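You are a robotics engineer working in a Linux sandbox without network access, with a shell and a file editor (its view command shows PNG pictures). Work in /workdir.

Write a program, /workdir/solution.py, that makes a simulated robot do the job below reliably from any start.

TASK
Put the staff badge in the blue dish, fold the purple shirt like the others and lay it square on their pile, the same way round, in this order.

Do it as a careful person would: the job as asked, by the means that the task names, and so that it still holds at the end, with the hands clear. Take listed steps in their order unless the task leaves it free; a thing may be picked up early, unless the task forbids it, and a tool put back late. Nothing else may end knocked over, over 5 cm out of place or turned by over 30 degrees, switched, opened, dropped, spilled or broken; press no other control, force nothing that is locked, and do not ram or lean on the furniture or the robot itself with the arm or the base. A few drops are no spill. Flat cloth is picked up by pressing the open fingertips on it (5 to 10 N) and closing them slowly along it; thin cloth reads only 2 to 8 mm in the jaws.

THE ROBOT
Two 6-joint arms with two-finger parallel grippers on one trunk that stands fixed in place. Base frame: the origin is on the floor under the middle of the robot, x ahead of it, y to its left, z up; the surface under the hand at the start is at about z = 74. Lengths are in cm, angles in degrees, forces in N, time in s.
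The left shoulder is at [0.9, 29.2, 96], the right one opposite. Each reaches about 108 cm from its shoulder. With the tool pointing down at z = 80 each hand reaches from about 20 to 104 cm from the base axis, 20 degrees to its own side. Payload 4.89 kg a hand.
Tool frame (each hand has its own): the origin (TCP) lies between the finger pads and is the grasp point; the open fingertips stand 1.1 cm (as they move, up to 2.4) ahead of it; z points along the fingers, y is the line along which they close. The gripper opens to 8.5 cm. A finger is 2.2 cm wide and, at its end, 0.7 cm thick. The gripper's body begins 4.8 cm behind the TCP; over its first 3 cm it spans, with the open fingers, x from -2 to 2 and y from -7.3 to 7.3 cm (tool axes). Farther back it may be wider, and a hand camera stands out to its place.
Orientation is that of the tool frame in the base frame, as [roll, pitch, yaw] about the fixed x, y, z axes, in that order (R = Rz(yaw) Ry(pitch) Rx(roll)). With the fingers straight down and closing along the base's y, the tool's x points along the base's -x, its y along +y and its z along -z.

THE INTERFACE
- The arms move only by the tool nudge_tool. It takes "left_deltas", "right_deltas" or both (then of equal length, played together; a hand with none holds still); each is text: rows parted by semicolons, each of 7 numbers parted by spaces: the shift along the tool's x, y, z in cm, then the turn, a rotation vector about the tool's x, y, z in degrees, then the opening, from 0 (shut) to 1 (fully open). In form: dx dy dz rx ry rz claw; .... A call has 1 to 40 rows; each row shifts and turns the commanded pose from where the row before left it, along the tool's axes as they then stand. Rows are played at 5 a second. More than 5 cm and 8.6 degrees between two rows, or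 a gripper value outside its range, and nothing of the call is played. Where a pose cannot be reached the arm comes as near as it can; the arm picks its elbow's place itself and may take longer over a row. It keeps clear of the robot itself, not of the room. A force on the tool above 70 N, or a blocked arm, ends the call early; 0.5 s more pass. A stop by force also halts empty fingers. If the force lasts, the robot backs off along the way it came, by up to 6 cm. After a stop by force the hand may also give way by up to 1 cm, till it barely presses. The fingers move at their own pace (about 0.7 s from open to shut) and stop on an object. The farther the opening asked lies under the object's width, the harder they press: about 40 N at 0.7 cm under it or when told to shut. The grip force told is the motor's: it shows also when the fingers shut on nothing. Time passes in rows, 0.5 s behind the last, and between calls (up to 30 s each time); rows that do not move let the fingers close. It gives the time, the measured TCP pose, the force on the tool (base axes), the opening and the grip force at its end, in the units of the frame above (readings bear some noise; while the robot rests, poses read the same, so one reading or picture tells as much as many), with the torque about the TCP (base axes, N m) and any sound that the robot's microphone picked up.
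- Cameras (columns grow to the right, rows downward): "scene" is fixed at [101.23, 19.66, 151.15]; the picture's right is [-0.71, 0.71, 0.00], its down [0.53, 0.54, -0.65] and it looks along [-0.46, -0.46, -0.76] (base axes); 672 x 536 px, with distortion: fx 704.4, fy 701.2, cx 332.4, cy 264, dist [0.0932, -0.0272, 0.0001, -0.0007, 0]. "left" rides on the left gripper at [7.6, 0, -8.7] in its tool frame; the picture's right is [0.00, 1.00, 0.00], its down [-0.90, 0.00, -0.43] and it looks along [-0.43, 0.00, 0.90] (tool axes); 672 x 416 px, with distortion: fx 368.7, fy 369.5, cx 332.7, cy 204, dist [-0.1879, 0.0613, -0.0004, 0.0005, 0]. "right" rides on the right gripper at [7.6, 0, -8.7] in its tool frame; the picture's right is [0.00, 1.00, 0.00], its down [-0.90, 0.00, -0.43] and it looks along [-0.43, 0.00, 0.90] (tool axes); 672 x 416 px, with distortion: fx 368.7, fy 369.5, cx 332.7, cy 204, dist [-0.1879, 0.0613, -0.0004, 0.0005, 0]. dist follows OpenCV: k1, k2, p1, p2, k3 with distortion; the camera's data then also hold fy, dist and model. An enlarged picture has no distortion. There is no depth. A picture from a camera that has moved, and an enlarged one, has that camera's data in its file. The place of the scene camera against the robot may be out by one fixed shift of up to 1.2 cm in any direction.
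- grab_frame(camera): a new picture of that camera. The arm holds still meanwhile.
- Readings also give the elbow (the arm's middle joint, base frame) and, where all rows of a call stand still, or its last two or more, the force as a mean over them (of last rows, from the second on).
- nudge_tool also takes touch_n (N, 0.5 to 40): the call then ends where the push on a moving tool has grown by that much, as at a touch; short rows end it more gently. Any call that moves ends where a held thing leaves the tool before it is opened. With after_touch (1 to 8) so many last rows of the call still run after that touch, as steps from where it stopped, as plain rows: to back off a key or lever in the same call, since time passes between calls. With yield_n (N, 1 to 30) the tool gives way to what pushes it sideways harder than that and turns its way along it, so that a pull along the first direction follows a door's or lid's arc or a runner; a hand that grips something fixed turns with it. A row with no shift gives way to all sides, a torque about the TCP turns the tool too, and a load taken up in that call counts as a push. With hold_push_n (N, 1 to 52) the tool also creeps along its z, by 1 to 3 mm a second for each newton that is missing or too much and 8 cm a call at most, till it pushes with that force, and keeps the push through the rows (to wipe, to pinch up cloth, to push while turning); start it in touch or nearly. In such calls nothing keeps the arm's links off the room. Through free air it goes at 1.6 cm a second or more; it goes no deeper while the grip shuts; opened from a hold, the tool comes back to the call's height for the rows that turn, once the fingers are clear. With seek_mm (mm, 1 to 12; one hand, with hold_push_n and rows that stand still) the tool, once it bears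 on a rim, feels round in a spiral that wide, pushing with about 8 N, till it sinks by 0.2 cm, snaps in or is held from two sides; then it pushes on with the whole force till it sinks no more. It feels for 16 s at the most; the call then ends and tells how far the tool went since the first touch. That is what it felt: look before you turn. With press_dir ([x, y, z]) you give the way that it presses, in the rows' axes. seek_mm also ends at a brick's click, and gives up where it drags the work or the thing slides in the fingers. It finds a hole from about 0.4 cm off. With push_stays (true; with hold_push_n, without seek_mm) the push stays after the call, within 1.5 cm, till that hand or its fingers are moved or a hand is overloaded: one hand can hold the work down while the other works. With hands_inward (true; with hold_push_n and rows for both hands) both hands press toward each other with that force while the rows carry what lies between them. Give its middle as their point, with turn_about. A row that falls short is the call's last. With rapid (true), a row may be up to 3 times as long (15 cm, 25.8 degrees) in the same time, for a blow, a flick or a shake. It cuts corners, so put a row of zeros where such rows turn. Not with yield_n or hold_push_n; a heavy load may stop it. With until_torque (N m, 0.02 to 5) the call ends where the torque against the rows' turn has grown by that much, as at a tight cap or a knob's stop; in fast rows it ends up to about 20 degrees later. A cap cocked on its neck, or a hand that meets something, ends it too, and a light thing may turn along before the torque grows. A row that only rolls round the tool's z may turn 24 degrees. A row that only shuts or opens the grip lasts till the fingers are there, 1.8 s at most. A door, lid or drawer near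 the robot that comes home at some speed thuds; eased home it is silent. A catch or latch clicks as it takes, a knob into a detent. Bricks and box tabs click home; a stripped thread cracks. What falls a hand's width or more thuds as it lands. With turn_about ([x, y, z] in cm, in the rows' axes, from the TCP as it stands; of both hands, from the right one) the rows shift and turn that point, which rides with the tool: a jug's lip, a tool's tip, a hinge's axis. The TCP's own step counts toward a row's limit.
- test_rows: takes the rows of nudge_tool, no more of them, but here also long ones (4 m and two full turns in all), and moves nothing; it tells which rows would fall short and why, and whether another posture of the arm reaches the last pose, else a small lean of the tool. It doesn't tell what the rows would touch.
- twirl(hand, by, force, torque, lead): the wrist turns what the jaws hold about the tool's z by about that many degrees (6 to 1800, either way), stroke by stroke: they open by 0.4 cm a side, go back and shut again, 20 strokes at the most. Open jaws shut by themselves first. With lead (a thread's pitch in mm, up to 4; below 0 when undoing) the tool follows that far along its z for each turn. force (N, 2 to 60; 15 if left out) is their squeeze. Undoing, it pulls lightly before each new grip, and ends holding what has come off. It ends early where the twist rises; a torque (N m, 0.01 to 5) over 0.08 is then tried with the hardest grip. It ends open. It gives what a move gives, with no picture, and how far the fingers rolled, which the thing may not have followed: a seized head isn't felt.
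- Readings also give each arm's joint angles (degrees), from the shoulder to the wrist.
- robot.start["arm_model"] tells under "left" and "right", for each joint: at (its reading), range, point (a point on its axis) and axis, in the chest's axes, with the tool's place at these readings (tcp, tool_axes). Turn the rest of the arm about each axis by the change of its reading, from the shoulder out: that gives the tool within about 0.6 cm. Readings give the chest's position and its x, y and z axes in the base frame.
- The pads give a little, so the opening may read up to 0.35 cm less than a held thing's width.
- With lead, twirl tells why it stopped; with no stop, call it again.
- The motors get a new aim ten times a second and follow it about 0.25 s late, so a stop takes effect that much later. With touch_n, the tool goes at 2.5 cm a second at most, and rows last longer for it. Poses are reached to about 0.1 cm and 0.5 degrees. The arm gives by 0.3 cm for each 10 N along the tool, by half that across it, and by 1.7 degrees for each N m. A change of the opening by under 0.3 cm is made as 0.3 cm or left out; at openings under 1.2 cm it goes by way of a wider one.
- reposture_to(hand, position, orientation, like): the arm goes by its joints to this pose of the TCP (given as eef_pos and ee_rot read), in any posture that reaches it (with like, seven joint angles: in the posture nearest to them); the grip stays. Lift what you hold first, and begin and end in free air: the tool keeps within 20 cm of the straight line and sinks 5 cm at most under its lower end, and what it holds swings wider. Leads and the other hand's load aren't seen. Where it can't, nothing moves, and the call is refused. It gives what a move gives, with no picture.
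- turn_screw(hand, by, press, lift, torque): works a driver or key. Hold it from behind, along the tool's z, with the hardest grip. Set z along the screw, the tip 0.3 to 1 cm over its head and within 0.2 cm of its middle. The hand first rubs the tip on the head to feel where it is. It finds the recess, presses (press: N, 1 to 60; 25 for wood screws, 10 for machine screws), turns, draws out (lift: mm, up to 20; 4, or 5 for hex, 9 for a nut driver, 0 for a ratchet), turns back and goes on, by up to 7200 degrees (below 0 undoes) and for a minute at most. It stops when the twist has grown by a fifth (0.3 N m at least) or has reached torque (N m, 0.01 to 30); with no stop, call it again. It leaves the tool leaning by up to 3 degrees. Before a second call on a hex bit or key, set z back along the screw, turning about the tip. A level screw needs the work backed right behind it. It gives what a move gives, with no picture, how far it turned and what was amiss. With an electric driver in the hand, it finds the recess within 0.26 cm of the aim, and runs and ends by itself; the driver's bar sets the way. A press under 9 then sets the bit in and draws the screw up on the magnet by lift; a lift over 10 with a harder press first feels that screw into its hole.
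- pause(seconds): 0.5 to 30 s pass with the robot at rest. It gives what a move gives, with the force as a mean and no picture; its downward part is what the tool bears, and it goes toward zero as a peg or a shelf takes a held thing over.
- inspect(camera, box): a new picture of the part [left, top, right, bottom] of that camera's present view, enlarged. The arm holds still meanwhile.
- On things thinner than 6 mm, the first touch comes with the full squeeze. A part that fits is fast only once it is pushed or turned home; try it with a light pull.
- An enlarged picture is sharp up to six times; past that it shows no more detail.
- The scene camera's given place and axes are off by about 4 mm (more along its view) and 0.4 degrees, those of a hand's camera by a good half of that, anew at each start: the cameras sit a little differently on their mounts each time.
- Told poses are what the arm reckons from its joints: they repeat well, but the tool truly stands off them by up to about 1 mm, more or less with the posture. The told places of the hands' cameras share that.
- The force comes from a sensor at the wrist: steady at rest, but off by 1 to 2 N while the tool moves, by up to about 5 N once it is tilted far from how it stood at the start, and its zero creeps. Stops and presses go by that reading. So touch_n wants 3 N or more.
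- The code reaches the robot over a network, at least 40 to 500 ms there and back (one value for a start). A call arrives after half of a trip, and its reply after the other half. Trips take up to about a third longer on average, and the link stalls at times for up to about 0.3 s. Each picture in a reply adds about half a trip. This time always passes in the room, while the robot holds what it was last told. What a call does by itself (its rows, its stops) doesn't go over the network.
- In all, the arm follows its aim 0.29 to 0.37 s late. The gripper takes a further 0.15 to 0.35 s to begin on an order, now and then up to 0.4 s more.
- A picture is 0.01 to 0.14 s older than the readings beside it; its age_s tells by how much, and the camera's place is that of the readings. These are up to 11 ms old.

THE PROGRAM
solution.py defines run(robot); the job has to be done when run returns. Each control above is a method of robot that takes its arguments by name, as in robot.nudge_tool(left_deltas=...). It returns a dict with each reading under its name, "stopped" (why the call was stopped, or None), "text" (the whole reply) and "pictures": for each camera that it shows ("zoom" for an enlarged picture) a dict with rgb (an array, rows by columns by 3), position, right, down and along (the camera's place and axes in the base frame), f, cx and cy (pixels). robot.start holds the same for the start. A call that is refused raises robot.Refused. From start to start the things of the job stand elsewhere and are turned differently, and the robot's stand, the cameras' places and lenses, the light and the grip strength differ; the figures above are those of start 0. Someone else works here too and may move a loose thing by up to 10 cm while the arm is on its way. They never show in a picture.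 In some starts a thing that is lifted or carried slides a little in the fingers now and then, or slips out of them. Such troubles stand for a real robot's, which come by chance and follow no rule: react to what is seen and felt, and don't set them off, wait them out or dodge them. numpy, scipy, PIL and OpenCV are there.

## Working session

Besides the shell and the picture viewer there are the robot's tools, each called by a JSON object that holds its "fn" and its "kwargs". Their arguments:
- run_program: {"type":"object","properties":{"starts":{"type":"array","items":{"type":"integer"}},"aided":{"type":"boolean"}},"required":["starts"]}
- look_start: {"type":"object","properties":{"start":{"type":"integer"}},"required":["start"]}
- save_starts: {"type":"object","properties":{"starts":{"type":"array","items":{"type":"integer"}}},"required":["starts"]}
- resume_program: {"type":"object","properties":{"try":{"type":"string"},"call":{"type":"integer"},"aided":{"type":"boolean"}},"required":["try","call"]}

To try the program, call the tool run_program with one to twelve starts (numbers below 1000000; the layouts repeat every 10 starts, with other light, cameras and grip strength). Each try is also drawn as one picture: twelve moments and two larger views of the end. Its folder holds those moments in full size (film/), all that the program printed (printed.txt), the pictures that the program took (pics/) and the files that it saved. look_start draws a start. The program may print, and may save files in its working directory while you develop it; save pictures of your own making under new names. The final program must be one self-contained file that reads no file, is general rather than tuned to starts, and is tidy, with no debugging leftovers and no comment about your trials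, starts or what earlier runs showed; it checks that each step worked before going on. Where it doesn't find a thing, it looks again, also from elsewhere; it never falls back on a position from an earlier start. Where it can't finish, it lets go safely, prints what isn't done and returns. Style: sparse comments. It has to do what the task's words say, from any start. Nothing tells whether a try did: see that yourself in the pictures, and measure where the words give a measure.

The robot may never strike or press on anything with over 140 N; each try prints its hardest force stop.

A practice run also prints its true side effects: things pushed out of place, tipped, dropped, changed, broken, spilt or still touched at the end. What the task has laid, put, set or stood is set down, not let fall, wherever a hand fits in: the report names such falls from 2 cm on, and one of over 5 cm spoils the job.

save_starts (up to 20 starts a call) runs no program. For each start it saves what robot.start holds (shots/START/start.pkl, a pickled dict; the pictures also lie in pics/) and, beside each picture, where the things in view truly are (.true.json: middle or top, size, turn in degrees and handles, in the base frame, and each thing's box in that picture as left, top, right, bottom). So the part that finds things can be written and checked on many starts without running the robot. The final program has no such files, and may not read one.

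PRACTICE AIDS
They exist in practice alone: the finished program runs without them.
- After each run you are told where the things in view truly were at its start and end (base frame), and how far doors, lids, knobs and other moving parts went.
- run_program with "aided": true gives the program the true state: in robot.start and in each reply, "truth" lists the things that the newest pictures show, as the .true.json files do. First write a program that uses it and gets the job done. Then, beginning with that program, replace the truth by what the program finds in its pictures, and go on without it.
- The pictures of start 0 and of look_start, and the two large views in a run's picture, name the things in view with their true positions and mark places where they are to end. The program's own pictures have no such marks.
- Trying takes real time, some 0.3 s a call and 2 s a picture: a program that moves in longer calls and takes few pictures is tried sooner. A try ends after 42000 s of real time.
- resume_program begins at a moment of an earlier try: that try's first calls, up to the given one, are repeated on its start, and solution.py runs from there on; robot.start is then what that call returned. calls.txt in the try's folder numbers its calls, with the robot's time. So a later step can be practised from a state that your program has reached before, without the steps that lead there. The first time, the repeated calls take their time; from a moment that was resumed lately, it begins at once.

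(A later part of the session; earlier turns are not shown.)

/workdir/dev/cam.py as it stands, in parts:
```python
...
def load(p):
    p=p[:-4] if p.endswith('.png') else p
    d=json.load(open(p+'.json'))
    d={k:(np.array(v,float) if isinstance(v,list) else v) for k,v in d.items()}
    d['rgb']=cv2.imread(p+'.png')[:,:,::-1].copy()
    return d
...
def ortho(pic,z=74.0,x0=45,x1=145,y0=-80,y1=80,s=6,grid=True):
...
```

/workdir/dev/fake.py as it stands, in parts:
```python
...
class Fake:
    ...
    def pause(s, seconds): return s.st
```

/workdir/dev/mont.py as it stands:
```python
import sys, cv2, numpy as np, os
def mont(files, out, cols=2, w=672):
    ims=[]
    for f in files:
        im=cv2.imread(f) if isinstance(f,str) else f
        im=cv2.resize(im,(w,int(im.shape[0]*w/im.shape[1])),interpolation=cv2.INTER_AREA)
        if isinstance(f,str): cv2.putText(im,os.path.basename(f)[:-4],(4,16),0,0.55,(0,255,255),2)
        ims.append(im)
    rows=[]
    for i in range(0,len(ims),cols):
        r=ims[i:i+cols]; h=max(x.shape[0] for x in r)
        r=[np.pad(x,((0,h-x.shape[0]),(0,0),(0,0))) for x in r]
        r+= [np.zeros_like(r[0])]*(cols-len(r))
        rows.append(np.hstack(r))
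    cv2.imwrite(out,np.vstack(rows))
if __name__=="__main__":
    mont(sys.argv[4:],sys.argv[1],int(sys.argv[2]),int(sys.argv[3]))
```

View /workdir/tmp/m30.png

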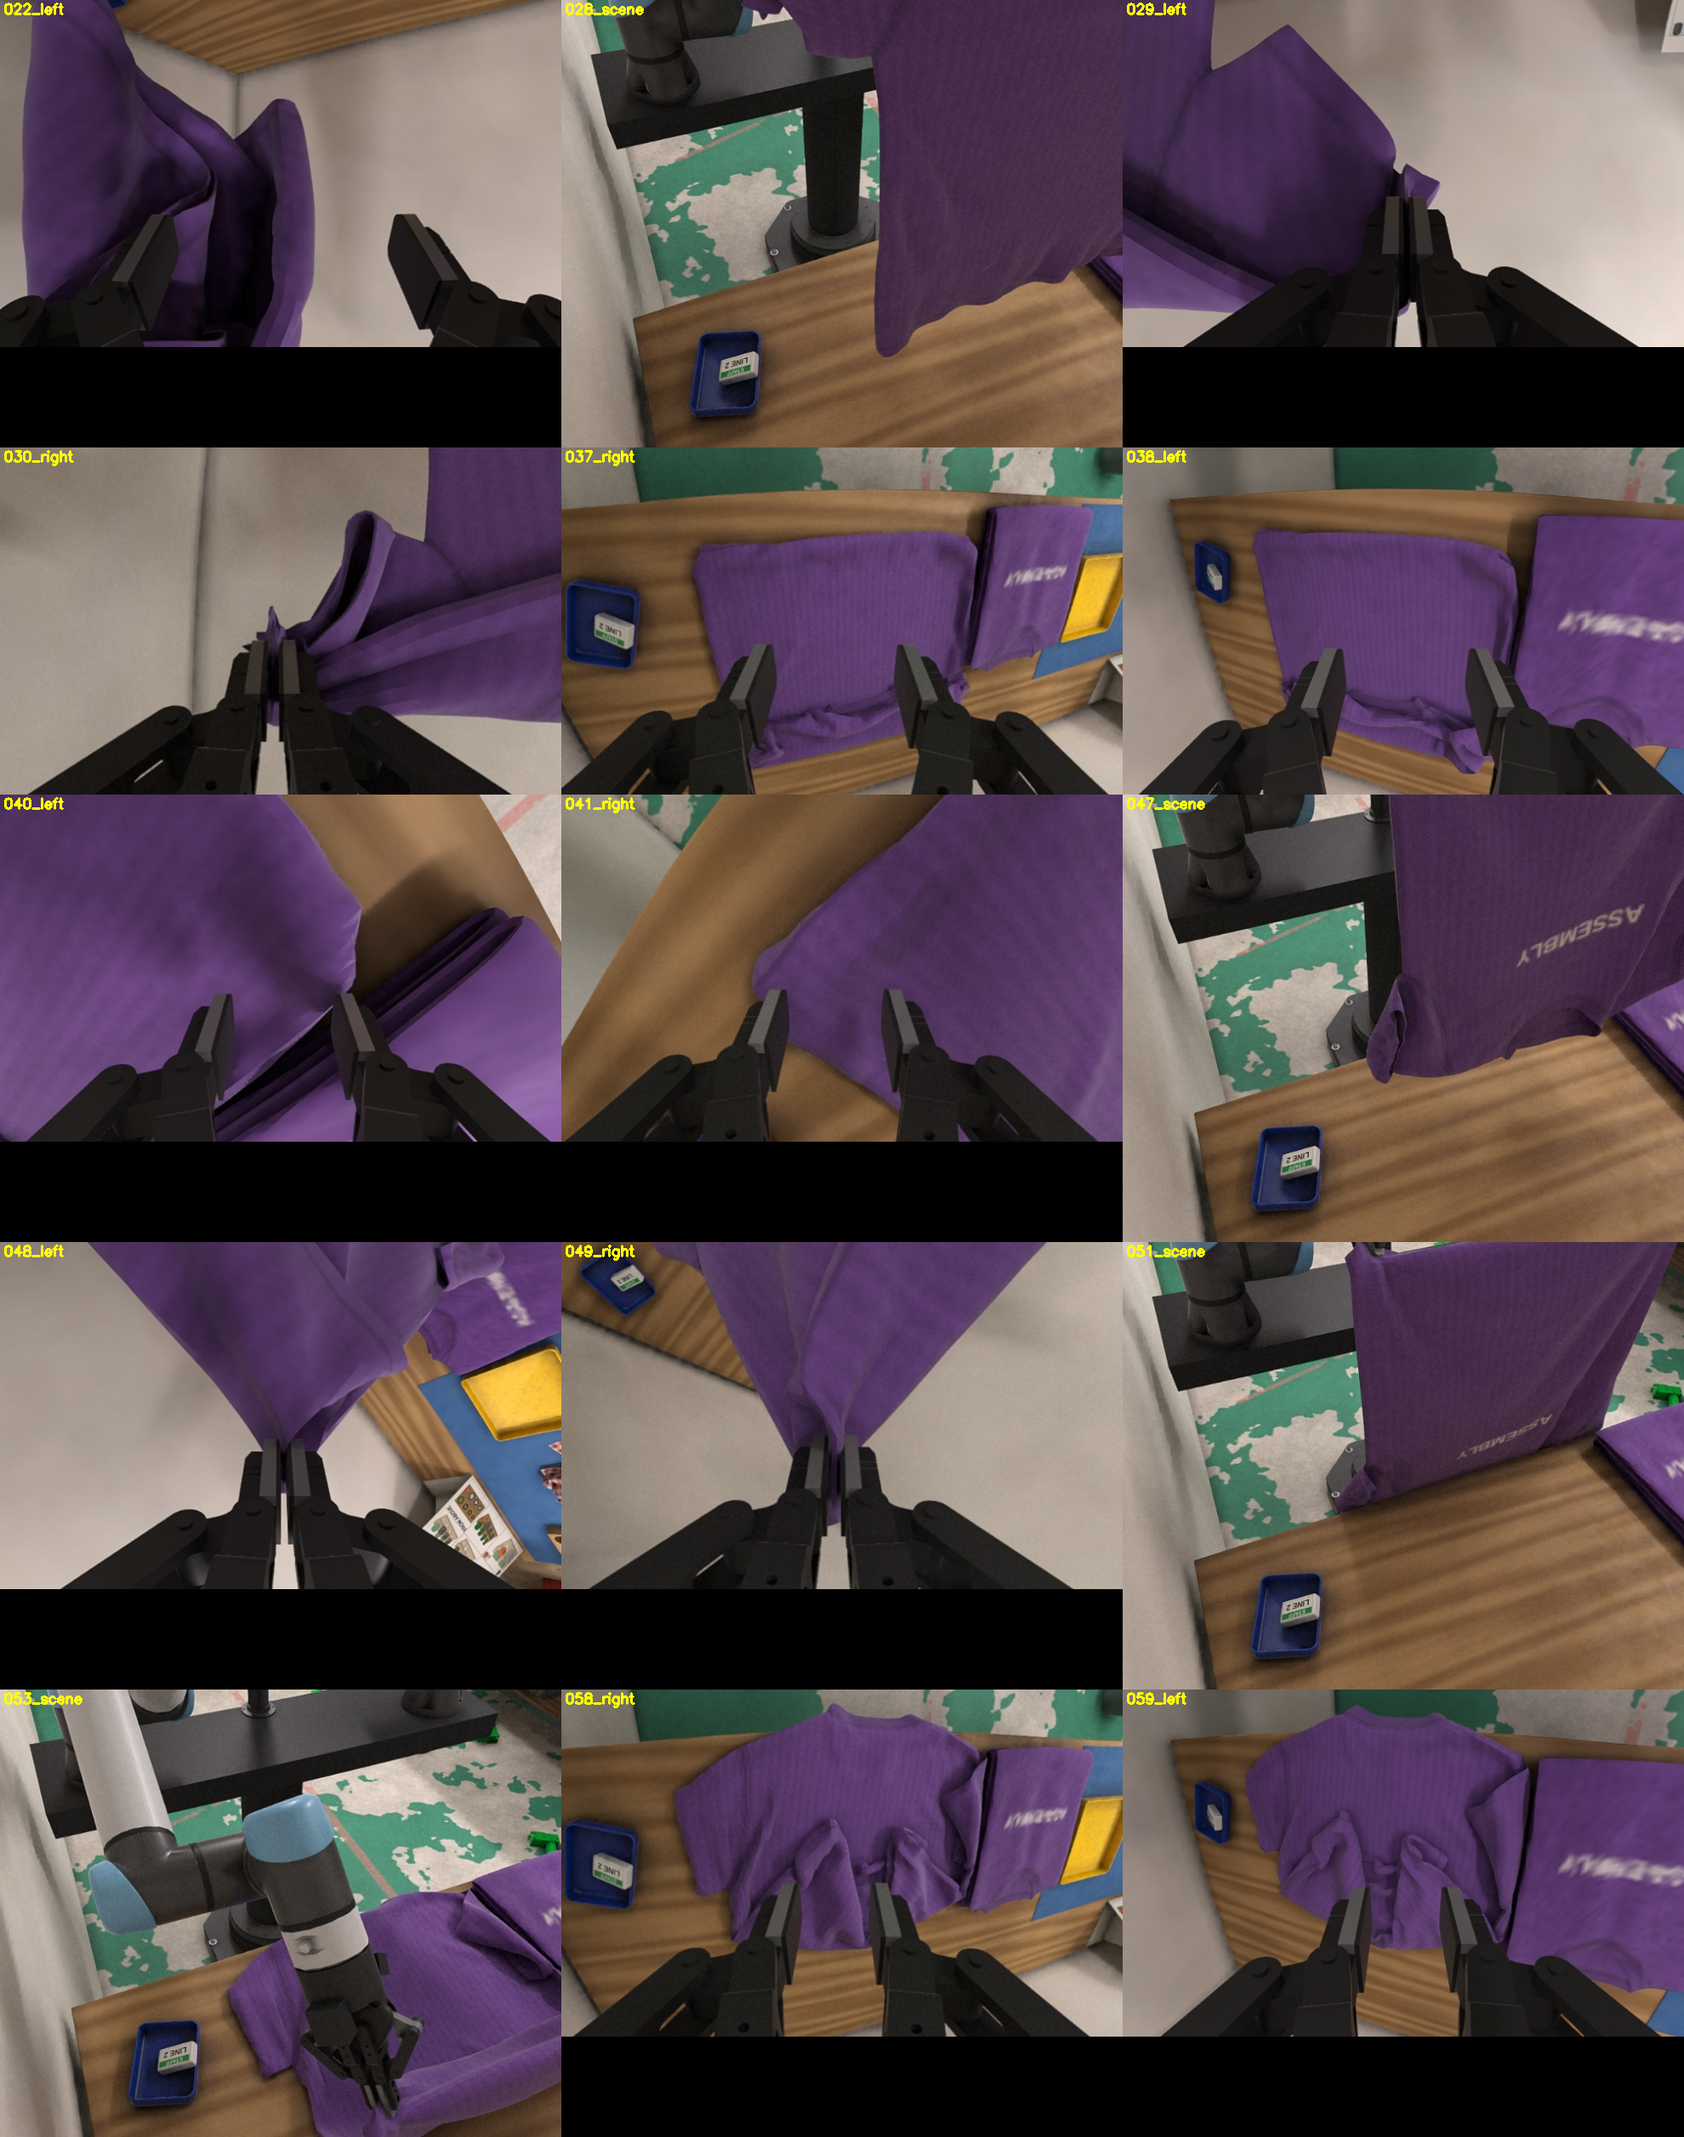

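```bash
cd /workdir && cat dev/cam.py; grep -n "truth" runs/007_start30/printed.txt | cut -c1-420; grep -v truth runs/007_start30/printed.txt | cut -c1-170 | sed -n 8,30p
```

```text
import json, cv2, numpy as np
def load(p):
    p=p[:-4] if p.endswith('.png') else p
    d=json.load(open(p+'.json'))
    d={k:(np.array(v,float) if isinstance(v,list) else v) for k,v in d.items()}
    d['rgb']=cv2.imread(p+'.png')[:,:,::-1].copy()
    return d
def project(pic,P):
    d=np.asarray(P,float)-pic['position']
    z=d@pic['along']; zz=np.maximum(z,1e-3)
    x=d@pic['right']/zz; y=d@pic['down']/zz
    r2=x*x+y*y
    ok=(z>0.5)&(r2<1.9)
    if 'dist' in pic:
        k1,k2,p1,p2,k3=pic['dist']
        f=1+k1*r2+k2*r2*r2+k3*r2**3
        x,y=x*f+2*p1*x*y+p2*(r2+2*x*x), y*f+p1*(r2+2*y*y)+2*p2*x*y
    u=pic['f']*x+pic['cx']; v=pic.get('fy',pic['f'])*y+pic['cy']
    return np.stack([np.where(ok,u,-1e3),np.where(ok,v,-1e3)],-1)
def ortho(pic,z=74.0,x0=45,x1=145,y0=-80,y1=80,s=6,grid=True):
    xs=x1-(np.arange(int((x1-x0)*s))+.5)/s; ys=y1-(np.arange(int((y1-y0)*s))+.5)/s
    P=np.stack(np.broadcast_arrays(xs[:,None],ys[None,:],z),-1)
    uv=project(pic,P).astype(np.float32)
    im=cv2.remap(pic['rgb'],uv[...,0],uv[...,1],cv2.INTER_LINEAR)
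    if grid:
        for x in range(int(np.ceil(x0/10))*10,int(x1)+1,10):
            r=int((x1-x)*s); im[r:r+1,::3]=(255,255,255); cv2.putText(im,str(x),(2,r-2),0,.4,(255,255,0),1)
        for y in range(int(np.ceil(y0/10))*10,int(y1)+1,10):
            c=int((y1-y)*s); im[::3,c:c+1]=(255,255,255); cv2.putText(im,str(y),(c+2,12),0,.4,(255,255,0),1)
    return im
16:   truth {'centre': [67.6, -6.4, 134.1], 'corners': [[66.2, 1.7, 120.8], [57.3, -6.4, 147.3], [70.2, -15.9, 116.4], [74.9, -2.9, 109.5]], 'top_z': 172.7, 'own_corners': [[58.7, -8.9, 99.4], [70.8, -3.6, 120.4], [66.2, -6.3, 167.8], [73.1, -2.1, 107.6]], 'lies_open': 0.06, 'neck': [60.9, -4.8, 140.5]}
18:   truth {'centre': [68.5, -6.7, 134.2], 'corners': [[65.9, 0.8, 121.8], [57.2, -5.9, 147.3], [71.9, -16.0, 116.5], [76.7, -4.0, 106.3]], 'top_z': 172.7, 'own_corners': [[61.1, -10.4, 99.2], [71.8, -3.7, 120.5], [66.2, -6.3, 167.8], [74.4, -2.4, 107.7]], 'lies_open': 0.07, 'neck': [60.8, -4.5, 140.4]}
22:   truth {'centre': [82.7, -5.5, 118.4], 'corners': [[84.8, 30.8, 131.1], [79.4, 30.3, 135.6], [80.6, -38.2, 132.4], [83.0, -39.9, 132.0]], 'top_z': 137.2, 'own_corners': [[83.7, 15.4, 84.3], [85.4, -28.6, 85.3], [81.4, -38.0, 130.9], [81.6, 30.1, 132.6]], 'lies_open': 0.13, 'neck': [78.5, -4.3, 126.9]}
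27:   truth {'centre': [93.9, -8.3, 75.3], 'corners': [[101.5, 18.8, 74.2], [69.3, 12.8, 74.2], [66.5, -31.8, 74.2], [107.9, -30.6, 76.5]], 'top_z': 80.7, 'own_corners': [[70.6, 13.0, 74.2], [67.6, -31.0, 74.2], [98.8, -26.1, 76.6], [98.3, 11.0, 78.1]], 'lies_open': 0.58, 'neck': [98.7, -7.0, 74.6]}
32:   truth {'centre': [73.6, -7.4, 112.8], 'corners': [[77.2, 18.1, 93.4], [70.6, 19.4, 95.4], [73.3, -33.5, 93.2], [78.2, -33.9, 92.6]], 'top_z': 142.8, 'own_corners': [[69.9, 12.7, 132.7], [72.1, -28.0, 139.3], [77.2, -33.5, 91.8], [70.8, 15.6, 95.7]], 'lies_open': 0.14, 'neck': [74.2, -4.6, 82.3]}
34:   truth {'centre': [61.8, -7.4, 92.2], 'corners': [[59.8, 19.4, 74.4], [54.4, 19.2, 76.2], [56.3, -34.2, 71.7], [66.2, -31.7, 120.3]], 'top_z': 122.1, 'own_corners': [[61.9, 12.7, 112.0], [63.8, -28.1, 118.6], [59.0, -32.1, 71.2], [56.2, 15.8, 75.8]], 'lies_open': 0.13, 'neck': [59.1, -5.0, 62.0]}
36:   truth {'centre': [84.3, -8.1, 78.8], 'corners': [[100.7, 13.8, 92.1], [62.4, 12.7, 74.6], [66.8, -35.0, 74.4], [102.4, -31.7, 94.7]], 'top_z': 96.2, 'own_corners': [[97.7, 12.7, 85.9], [99.8, -28.1, 92.6], [69.2, -30.5, 74.8], [69.7, 10.1, 74.8]], 'lies_open': 0.57, 'neck': [58.1, -6.1, 71.9]}
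40:   truth {'centre': [80.2, -8.0, 75.1], 'corners': [[91.8, 13.3, 76.1], [62.4, 12.7, 74.6], [66.8, -35.0, 74.4], [91.8, -31.1, 76.0]], 'top_z': 79.3, 'own_corners': [[81.2, 2.9, 75.2], [76.4, -15.7, 75.0], [69.2, -30.5, 74.8], [69.7, 10.1, 74.8]], 'lies_open': 0.5, 'neck': [58.1, -6.0, 71.9]}
b carry real=63 t=15.8 | l [ 52.   32.1 112. ] w=8.51 F=[-0.2, 0.1, -0.3] | r [ 76.4 -45.   79.1] w=3.40 F=[0.1, -0.9, 2.4]
b set real=70 t=17.0 | l [ 52.  32. 112.] w=8.51 F=[-0.2, -0.2, -0.2] | r [ 76.4 -45.   79.1] w=3.40 F=[0.6, -0.8, 0.5] STOP stopped in row 2 (right hand): the force on t
b open real=76 t=18.5 | l [ 52.  32. 112.] w=8.51 F=[-0.3, -0.1, -0.2] | r [ 76.4 -45.   79.1] w=4.49 F=[0.7, -0.8, 0.1]
b up real=83 t=20.7 | l [ 52.   32.1 112. ] w=8.51 F=[0.0, -0.1, 0.1] | r [ 76.4 -40.   96.1] w=4.49 F=[0.4, -0.9, -0.4]
above real=126 t=26.0 | l [ 40.3  15.8 123.9] w=8.51 F=[4.6, 2.9, -0.9] | r [77.1 -9.5 80.1] w=4.49 F=[0.2, 0.0, 0.5]
press real=222 t=27.3 | l [ 40.3  15.8 123.9] w=8.51 F=[4.8, 2.6, -0.8] | r [77.  -9.5 76.6] w=4.49 F=[-0.2, 0.3, 2.7]
shut real=549 t=30.5 | l [ 40.3  15.8 123.9] w=8.51 F=[4.8, 2.3, -0.9] | r [77.  -9.5 76.8] w=0.40 F=[0.7, -0.7, 3.7]
hang real=854 t=35.8 | l [ 40.3  15.8 123.9] w=8.51 F=[4.7, 2.7, -0.8] | r [ 63.8  -7.4 169.8] w=0.40 F=[-1.8, 3.2, -4.1]
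pre real=1018 t=39.4 | l [ 66.7   2.2 114.2] w=8.51 F=[2.6, 1.2, 0.6] | r [ 63.8  -7.4 169.8] w=0.40 F=[-1.6, 3.1, -3.8]
in real=1126 t=41.5 | l [ 74.4  -2.4 109.2] w=8.51 F=[2.4, 1.2, 0.6] | r [ 63.8  -7.4 169.8] w=0.40 F=[-1.7, 2.9, -3.3]
shut real=1222 t=43.4 | l [ 74.7  -2.6 109.1] w=0.23 F=[2.8, 1.2, 0.4] | r [ 63.7  -7.4 169.8] w=0.40 F=[-1.8, 2.9, -3.5]
spread real=1396 t=46.9 | l [ 80.   30.2 134. ] w=0.23 F=[2.3, -3.1, -1.9] | r [ 80.3 -38.1 134.1] w=0.43 F=[-1.2, 7.2, -2.4]
near real=1628 t=50.2 | l [ 70.   27.3 119.1] w=0.23 F=[2.0, -3.1, -1.6] | r [ 70.  -41.3 119. ] w=0.40 F=[-0.3, 6.5, -2.7]
lay real=1981 t=53.9 | l [98.9 12.9 81.1] w=0.23 F=[1.1, 1.0, -0.4] | r [ 99.2 -27.1  81.2] w=0.40 F=[-0.1, 1.3, -1.3]
open real=2193 t=55.8 | l [98.9 12.9 81. ] w=5.12 F=[0.9, 1.0, -0.3] | r [ 99.2 -27.1  81.1] w=5.15 F=[-0.2, 1.5, -1.5]
away real=2315 t=58.9 | l [ 65.6   9.  109.9] w=5.12 F=[0.8, -0.5, 0.7] | r [ 65.6 -23.4 109.7] w=5.15 F=[-0.7, 0.1, 0.0]
over real=2353 t=62.5 | l [72.5 11.2 79.2] w=4.16 F=[0.2, -0.2, 0.0] | r [ 69.7 -29.1  79.4] w=4.03 F=[0.3, -0.3, 0.2]
press real=2482 t=65.3 | l [72.6 11.1 76.6] w=3.93 F=[-1.3, 0.8, 5.1] | r [ 69.6 -29.2  76.6] w=4.09 F=[-1.1, -0.1, 5.6]
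shut real=2624 t=67.6 | l [72.7 11.2 76.7] w=0.26 F=[-0.6, 0.5, 5.7] | r [ 69.6 -29.2  76.7] w=0.49 F=[1.7, 0.9, 5.9]
lift real=2860 t=72.3 | l [ 69.9  12.2 142.8] w=0.23 F=[1.5, 0.9, -1.0] | r [ 70.2 -28.2 142.7] w=0.49 F=[-0.6, 2.4, -2.4]
lay real=3029 t=77.5 | l [ 62.   12.2 122. ] w=0.23 F=[1.5, 0.3, -1.1] | r [ 62.  -28.4 122. ] w=0.49 F=[-0.9, 2.3, -2.7]
lay real=3171 t=82.5 | l [98.  12.3 95.9] w=0.23 F=[1.6, 0.6, -0.4] | r [ 98.1 -28.3  96.1] w=0.49 F=[-0.9, 2.6, -1.4]
lay real=3282 t=86.0 | l [76.1 -0.5 79. ] w=0.23 F=[1.4, 0.6, 0.5] | r [ 76.  -15.6  79. ] w=0.49 F=[0.1, 1.1, -0.3]
```

```bash
cd /workdir && python3 - <<'E'
import sys; sys.path.insert(0,'dev')
from cam import *
ims=[ortho(load('runs/007_start30/pics/'+n),74.8,50,115,-62,48,8) for n in ('058_right','059_left','037_right','053_scene')]
cv2.imwrite('tmp/o.png',np.vstack([np.hstack(ims[:2]),np.hstack(ims[2:])])[:,:,::-1])
E
```

```text
(no output)
```

View /workdir/tmp/o.png

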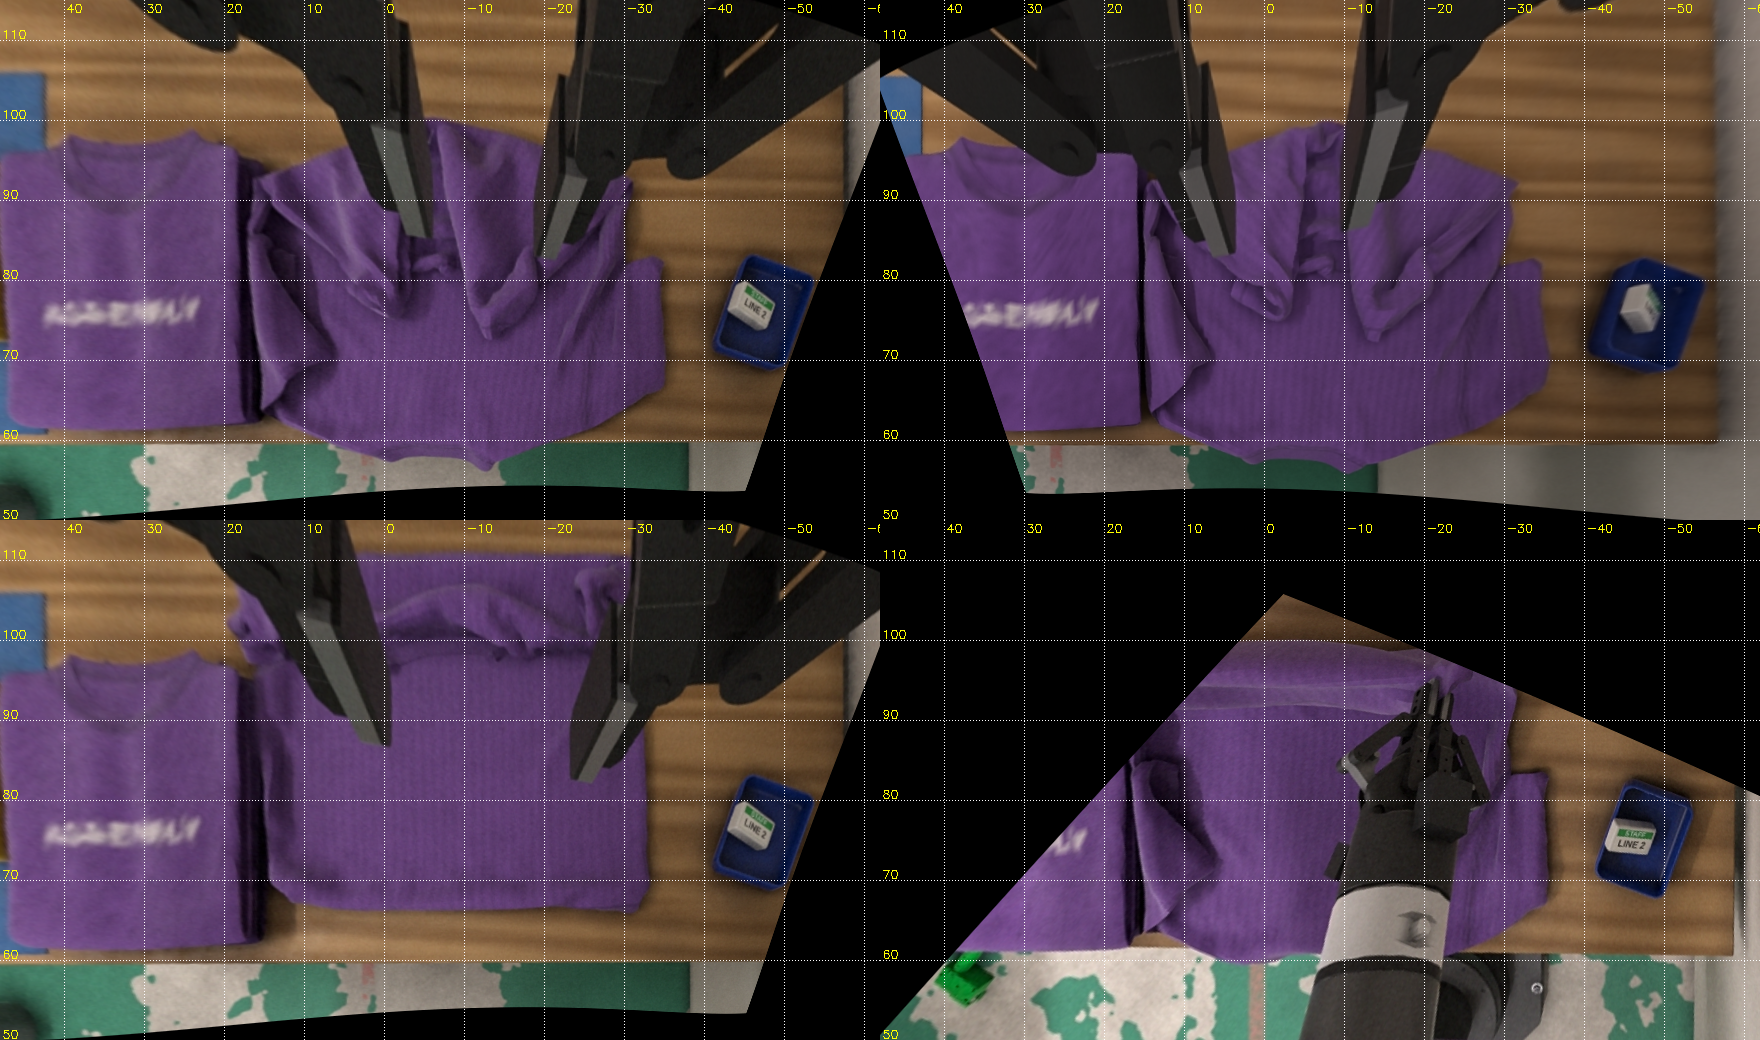

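```bash
cd /workdir && python3 dev/mont.py tmp/a.png 4 500 runs/007_start15/pics/0{28,32,34,57,61,63}_scene.png runs/007_start1/pics/0{54,58}_scene.png runs/007_start21/pics/0{33,56,60,62}_scene.png && python3 - <<'E'
import sys; sys.path.insert(0,'dev')
from cam import *
ims=[ortho(load('runs/007_start'+n),80,55,105,5,55,10) for n in ('1/pics/065_left','15/pics/068_left','21/pics/067_left')]
ims2=[ortho(load('runs/007_start'+n),75,52,112,-40,20,8.34)[:500,:500] for n in ('1/pics/045_left','15/pics/048_left','21/pics/047_left')]
cv2.imwrite('tmp/o.png',np.vstack([np.hstack(ims),np.hstack(ims2)])[:,:,::-1])
E
```

```text
(no output)
```

View /workdir/tmp/a.png

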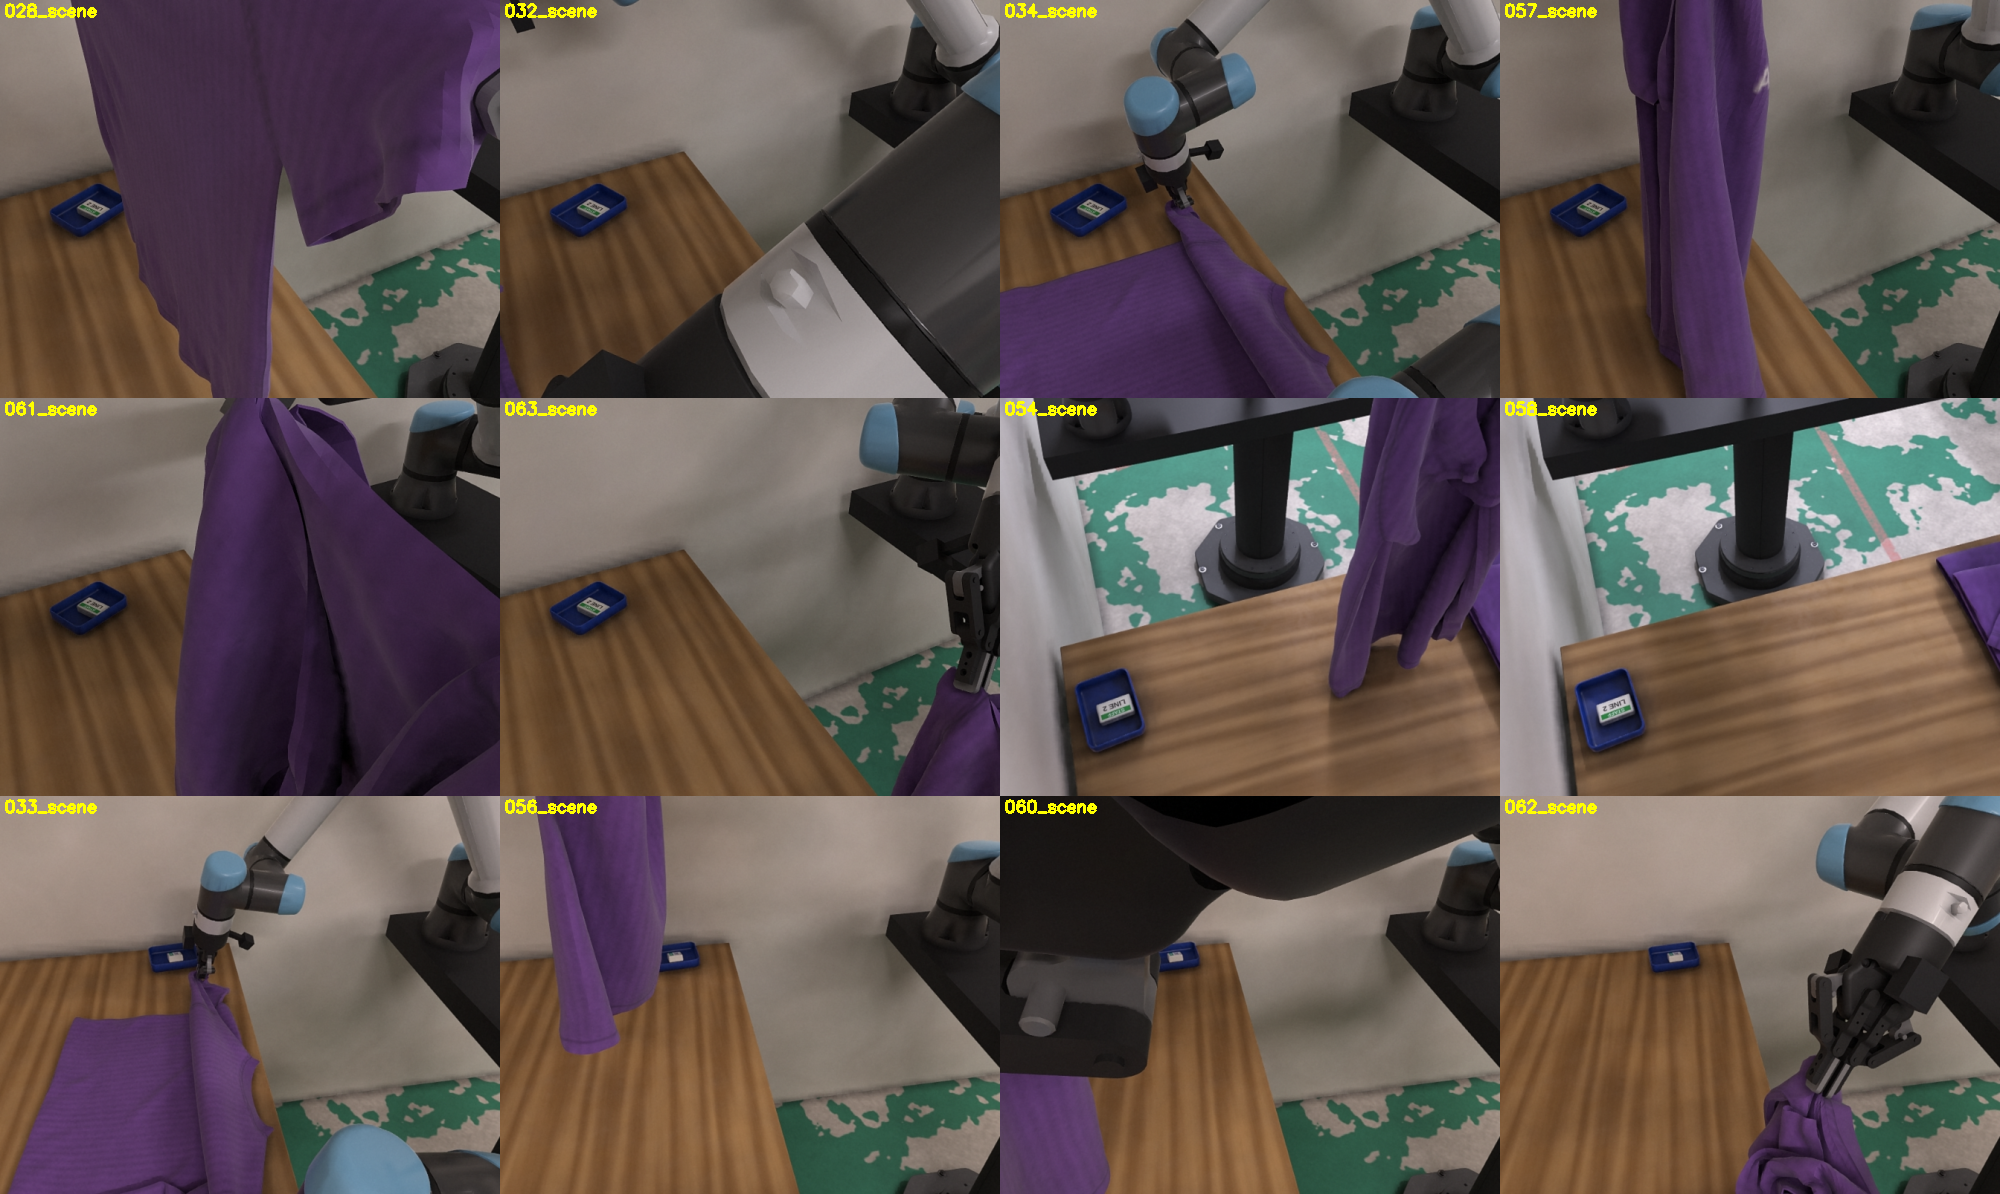

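View /workdir/tmp/o.png

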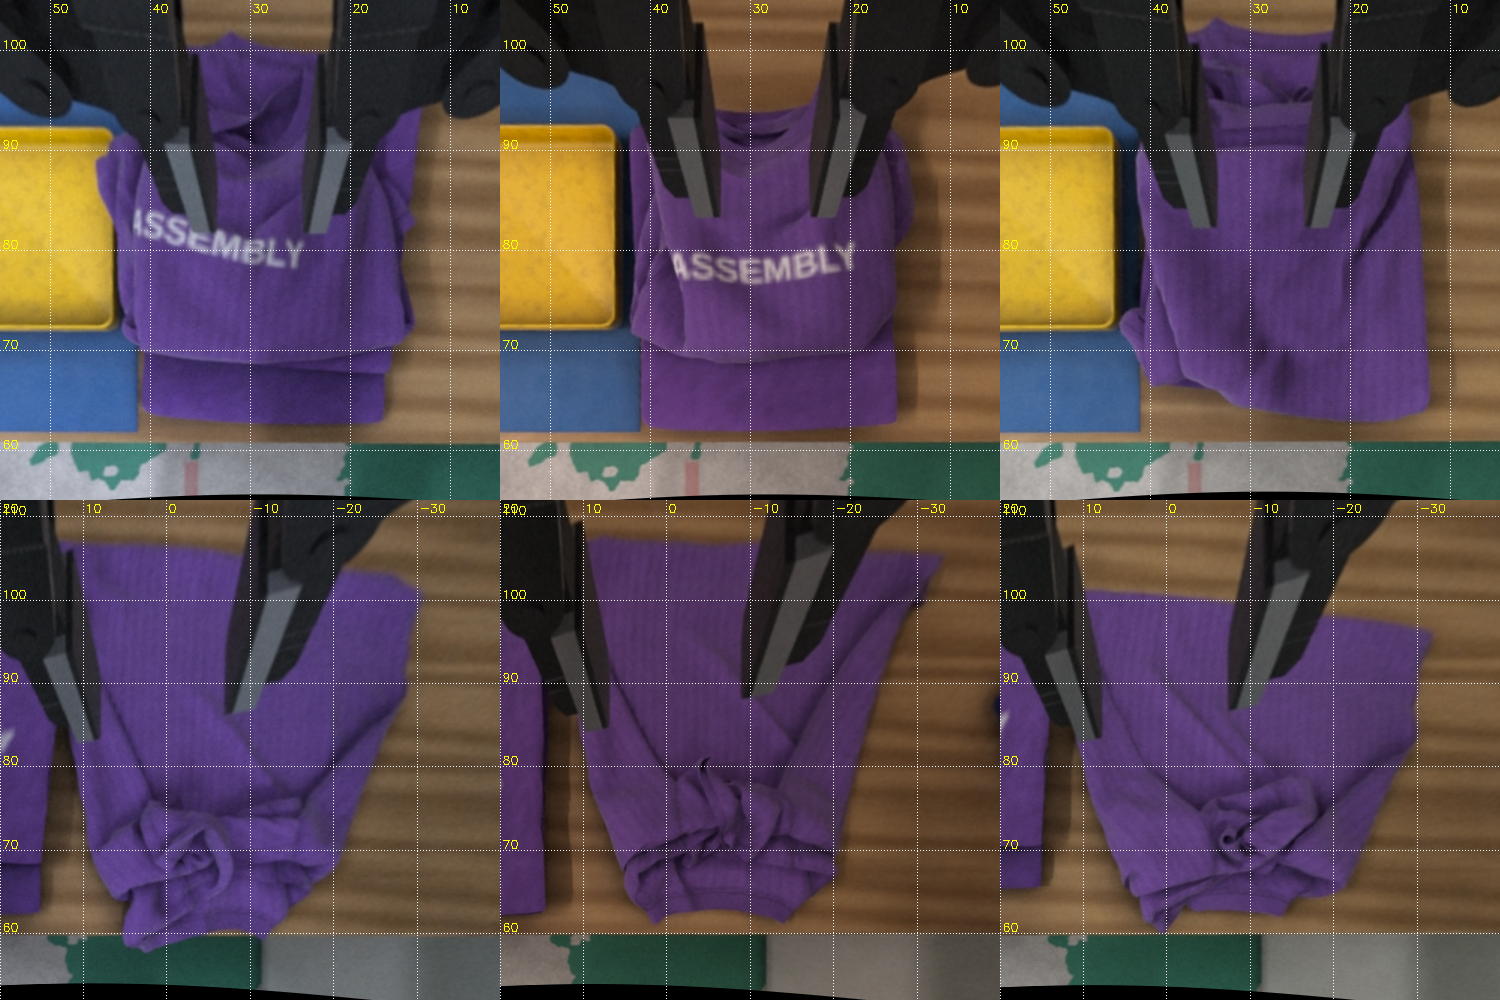

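```bash
cd /workdir && cat > solution.py <<'E'
import time, os
def run(robot):
    print(os.getcwd(), "begin", time.strftime("%H:%M:%S"), robot.start["t"], list(robot.start["pictures"]), "truth" in robot.start, "arm_model" in robot.start)
    for i in range(3):
        robot.pause(seconds=3)
    print("end", time.strftime("%H:%M:%S"))
E
python3 - <<'E'
import pickle
s=pickle.load(open('/workdir/shots/0/start.pkl','rb'))
for j in s['arm_model']['right']['joints'] if 'joints' in s['arm_model']['right'] else [s['arm_model']['right']]: print(j)
E
cat runs/007_start30/calls.txt | cut -c1-110 | sed -n 1,60p
```

```text
{'at': [-15.02, 3.93, 0.0, 100.71, 104.64, 90.02, -15.04], 'range': [[-170.0, 170.0], [-95.0, 112.0], [0.0, 0.0], [2.0, 164.0], [-66.0, 273.0], [-170.0, 170.0], [-175.0, 175.0]], 'point': [[6.0, -42.0, 0.0], [9.58, -28.67, 0.0], [9.58, -28.67, 0.0], [9.0, -42.08, 42.4], [45.63, -51.91, 32.49], [48.92, -39.64, 32.49], [58.58, -42.24, 22.49]], 'axis': [[0.0, 0.0, 1.0], [0.2592, 0.9658, 0.0], [0.0, 0.0, 0.0], [0.2592, 0.9658, 0.0], [-0.2592, -0.9658, 0.0], [-0.9658, 0.2592, 0.0], [-0.0001, -0.0003, -1.0]], 'slides': [False, False, False, False, False, False, False], 'tcp': [58.58, -42.24, 8.29], 'tool_axes': [[-1.0, -0.0003, 0.0001], [-0.0003, 1.0, -0.0003], [-0.0001, -0.0003, -1.0]]}
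1 3.2 s nudge_tool
2 3.4 s grab_frame
3 7.3 s nudge_tool
4 8.6 s nudge_tool
5 10.9 s nudge_tool
6 15.8 s nudge_tool
7 17.0 s nudge_tool
8 18.5 s nudge_tool
9 20.7 s nudge_tool
10 21.0 s grab_frame
11 26.0 s nudge_tool
12 27.3 s nudge_tool
13 30.5 s nudge_tool
14 35.8 s nudge_tool
15 36.0 s grab_frame
16 39.4 s nudge_tool
17 39.6 s grab_frame
18 41.5 s nudge_tool
19 43.4 s nudge_tool
20 46.9 s nudge_tool
21 47.1 s grab_frame
22 47.4 s grab_frame
23 47.8 s grab_frame
24 50.2 s nudge_tool
25 53.9 s nudge_tool
26 55.8 s nudge_tool
27 58.9 s nudge_tool
28 59.1 s grab_frame
29 59.6 s grab_frame
30 62.5 s nudge_tool
31 62.7 s grab_frame
32 63.0 s grab_frame
33 65.3 s nudge_tool
34 67.6 s nudge_tool
35 72.3 s nudge_tool
36 72.5 s grab_frame
37 72.8 s grab_frame
38 73.2 s grab_frame
39 77.5 s nudge_tool
40 77.7 s grab_frame
41 82.5 s nudge_tool
42 82.7 s grab_frame
43 86.0 s nudge_tool
44 87.5 s nudge_tool
45 90.3 s nudge_tool
46 90.6 s grab_frame
47 90.9 s grab_frame
```

{"fn": "resume_program", "kwargs": {"try": "007_start11", "call": 1, "aided": true}}

```text
start 11: the program ran to its end; ended at 14 s after 3 calls; force stops 0; side effects: none; picture: runs/008_start11/film.png
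truly, at the start (base frame, cm): staff badge middle [70.0, 4.0, 74.8], turned -5.0 degrees; dish top [75.1, -51.5, 74.4], turned -85.0 degrees; purple work shirt middle [84.8, -19.8, 77.7], its own corners (two of the hem, then the upper outer ends) [[75.0, -23.8, 74.2], [84.3, -16.5, 74.3], [75.7, -8.5, 74.1], [80.0, -25.5, 74.1]], the middle of its top edge [95.5, -9.6, 74.2], 14% lying open; folded purple shirt middle [79.7, 28.9, 76.9], turned -89.0 degrees; folded purple shirt middle [81.5, 28.2, 74.9], turned -91.0 degrees
truly, at the end (base frame, cm): staff badge middle [70.0, 4.0, 74.8], turned -5.0 degrees; dish top [75.1, -51.5, 74.4], turned -85.0 degrees; purple work shirt middle [84.8, -19.8, 77.7], its own corners (two of the hem, then the upper outer ends) [[75.0, -23.8, 74.2], [84.3, -16.5, 74.3], [75.7, -8.5, 74.1], [80.0, -25.5, 74.1]], the middle of its top edge [95.5, -9.6, 74.2], 14% lying open; folded purple shirt middle [79.7, 28.9, 76.9], turned -89.0 degrees
/workdir/runs/008_start11 begin 03:29:02 2.3 [] True True
end 03:29:34
```

{"fn": "resume_program", "kwargs": {"try": "007_start20", "call": 1, "aided": true}}

```text
start 20: the program ran to its end; ended at 15 s after 3 calls; force stops 0; side effects: none; picture: runs/009_start20/film.png
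truly, at the start (base frame, cm): staff badge middle [69.8, -3.2, 74.8], turned -46.0 degrees; dish top [75.6, -47.1, 74.4], turned -110.0 degrees; purple work shirt middle [84.8, -19.8, 77.7], its own corners (two of the hem, then the upper outer ends) [[75.0, -23.8, 74.2], [84.3, -16.5, 74.3], [75.7, -8.5, 74.1], [80.0, -25.5, 74.1]], the middle of its top edge [95.5, -9.6, 74.2], 14% lying open
truly, at the end (base frame, cm): staff badge middle [69.8, -3.2, 74.8], turned -46.0 degrees; dish top [75.6, -47.1, 74.4], turned -110.0 degrees; purple work shirt middle [84.8, -19.8, 77.7], its own corners (two of the hem, then the upper outer ends) [[75.0, -23.8, 74.2], [84.3, -16.5, 74.3], [75.7, -8.5, 74.1], [80.0, -25.5, 74.1]], the middle of its top edge [95.5, -9.6, 74.2], 14% lying open; folded purple shirt middle [79.7, 28.9, 76.9], turned -89.0 degrees
/workdir/runs/009_start20 begin 03:30:33 3.2 [] True True
end 03:31:01
```

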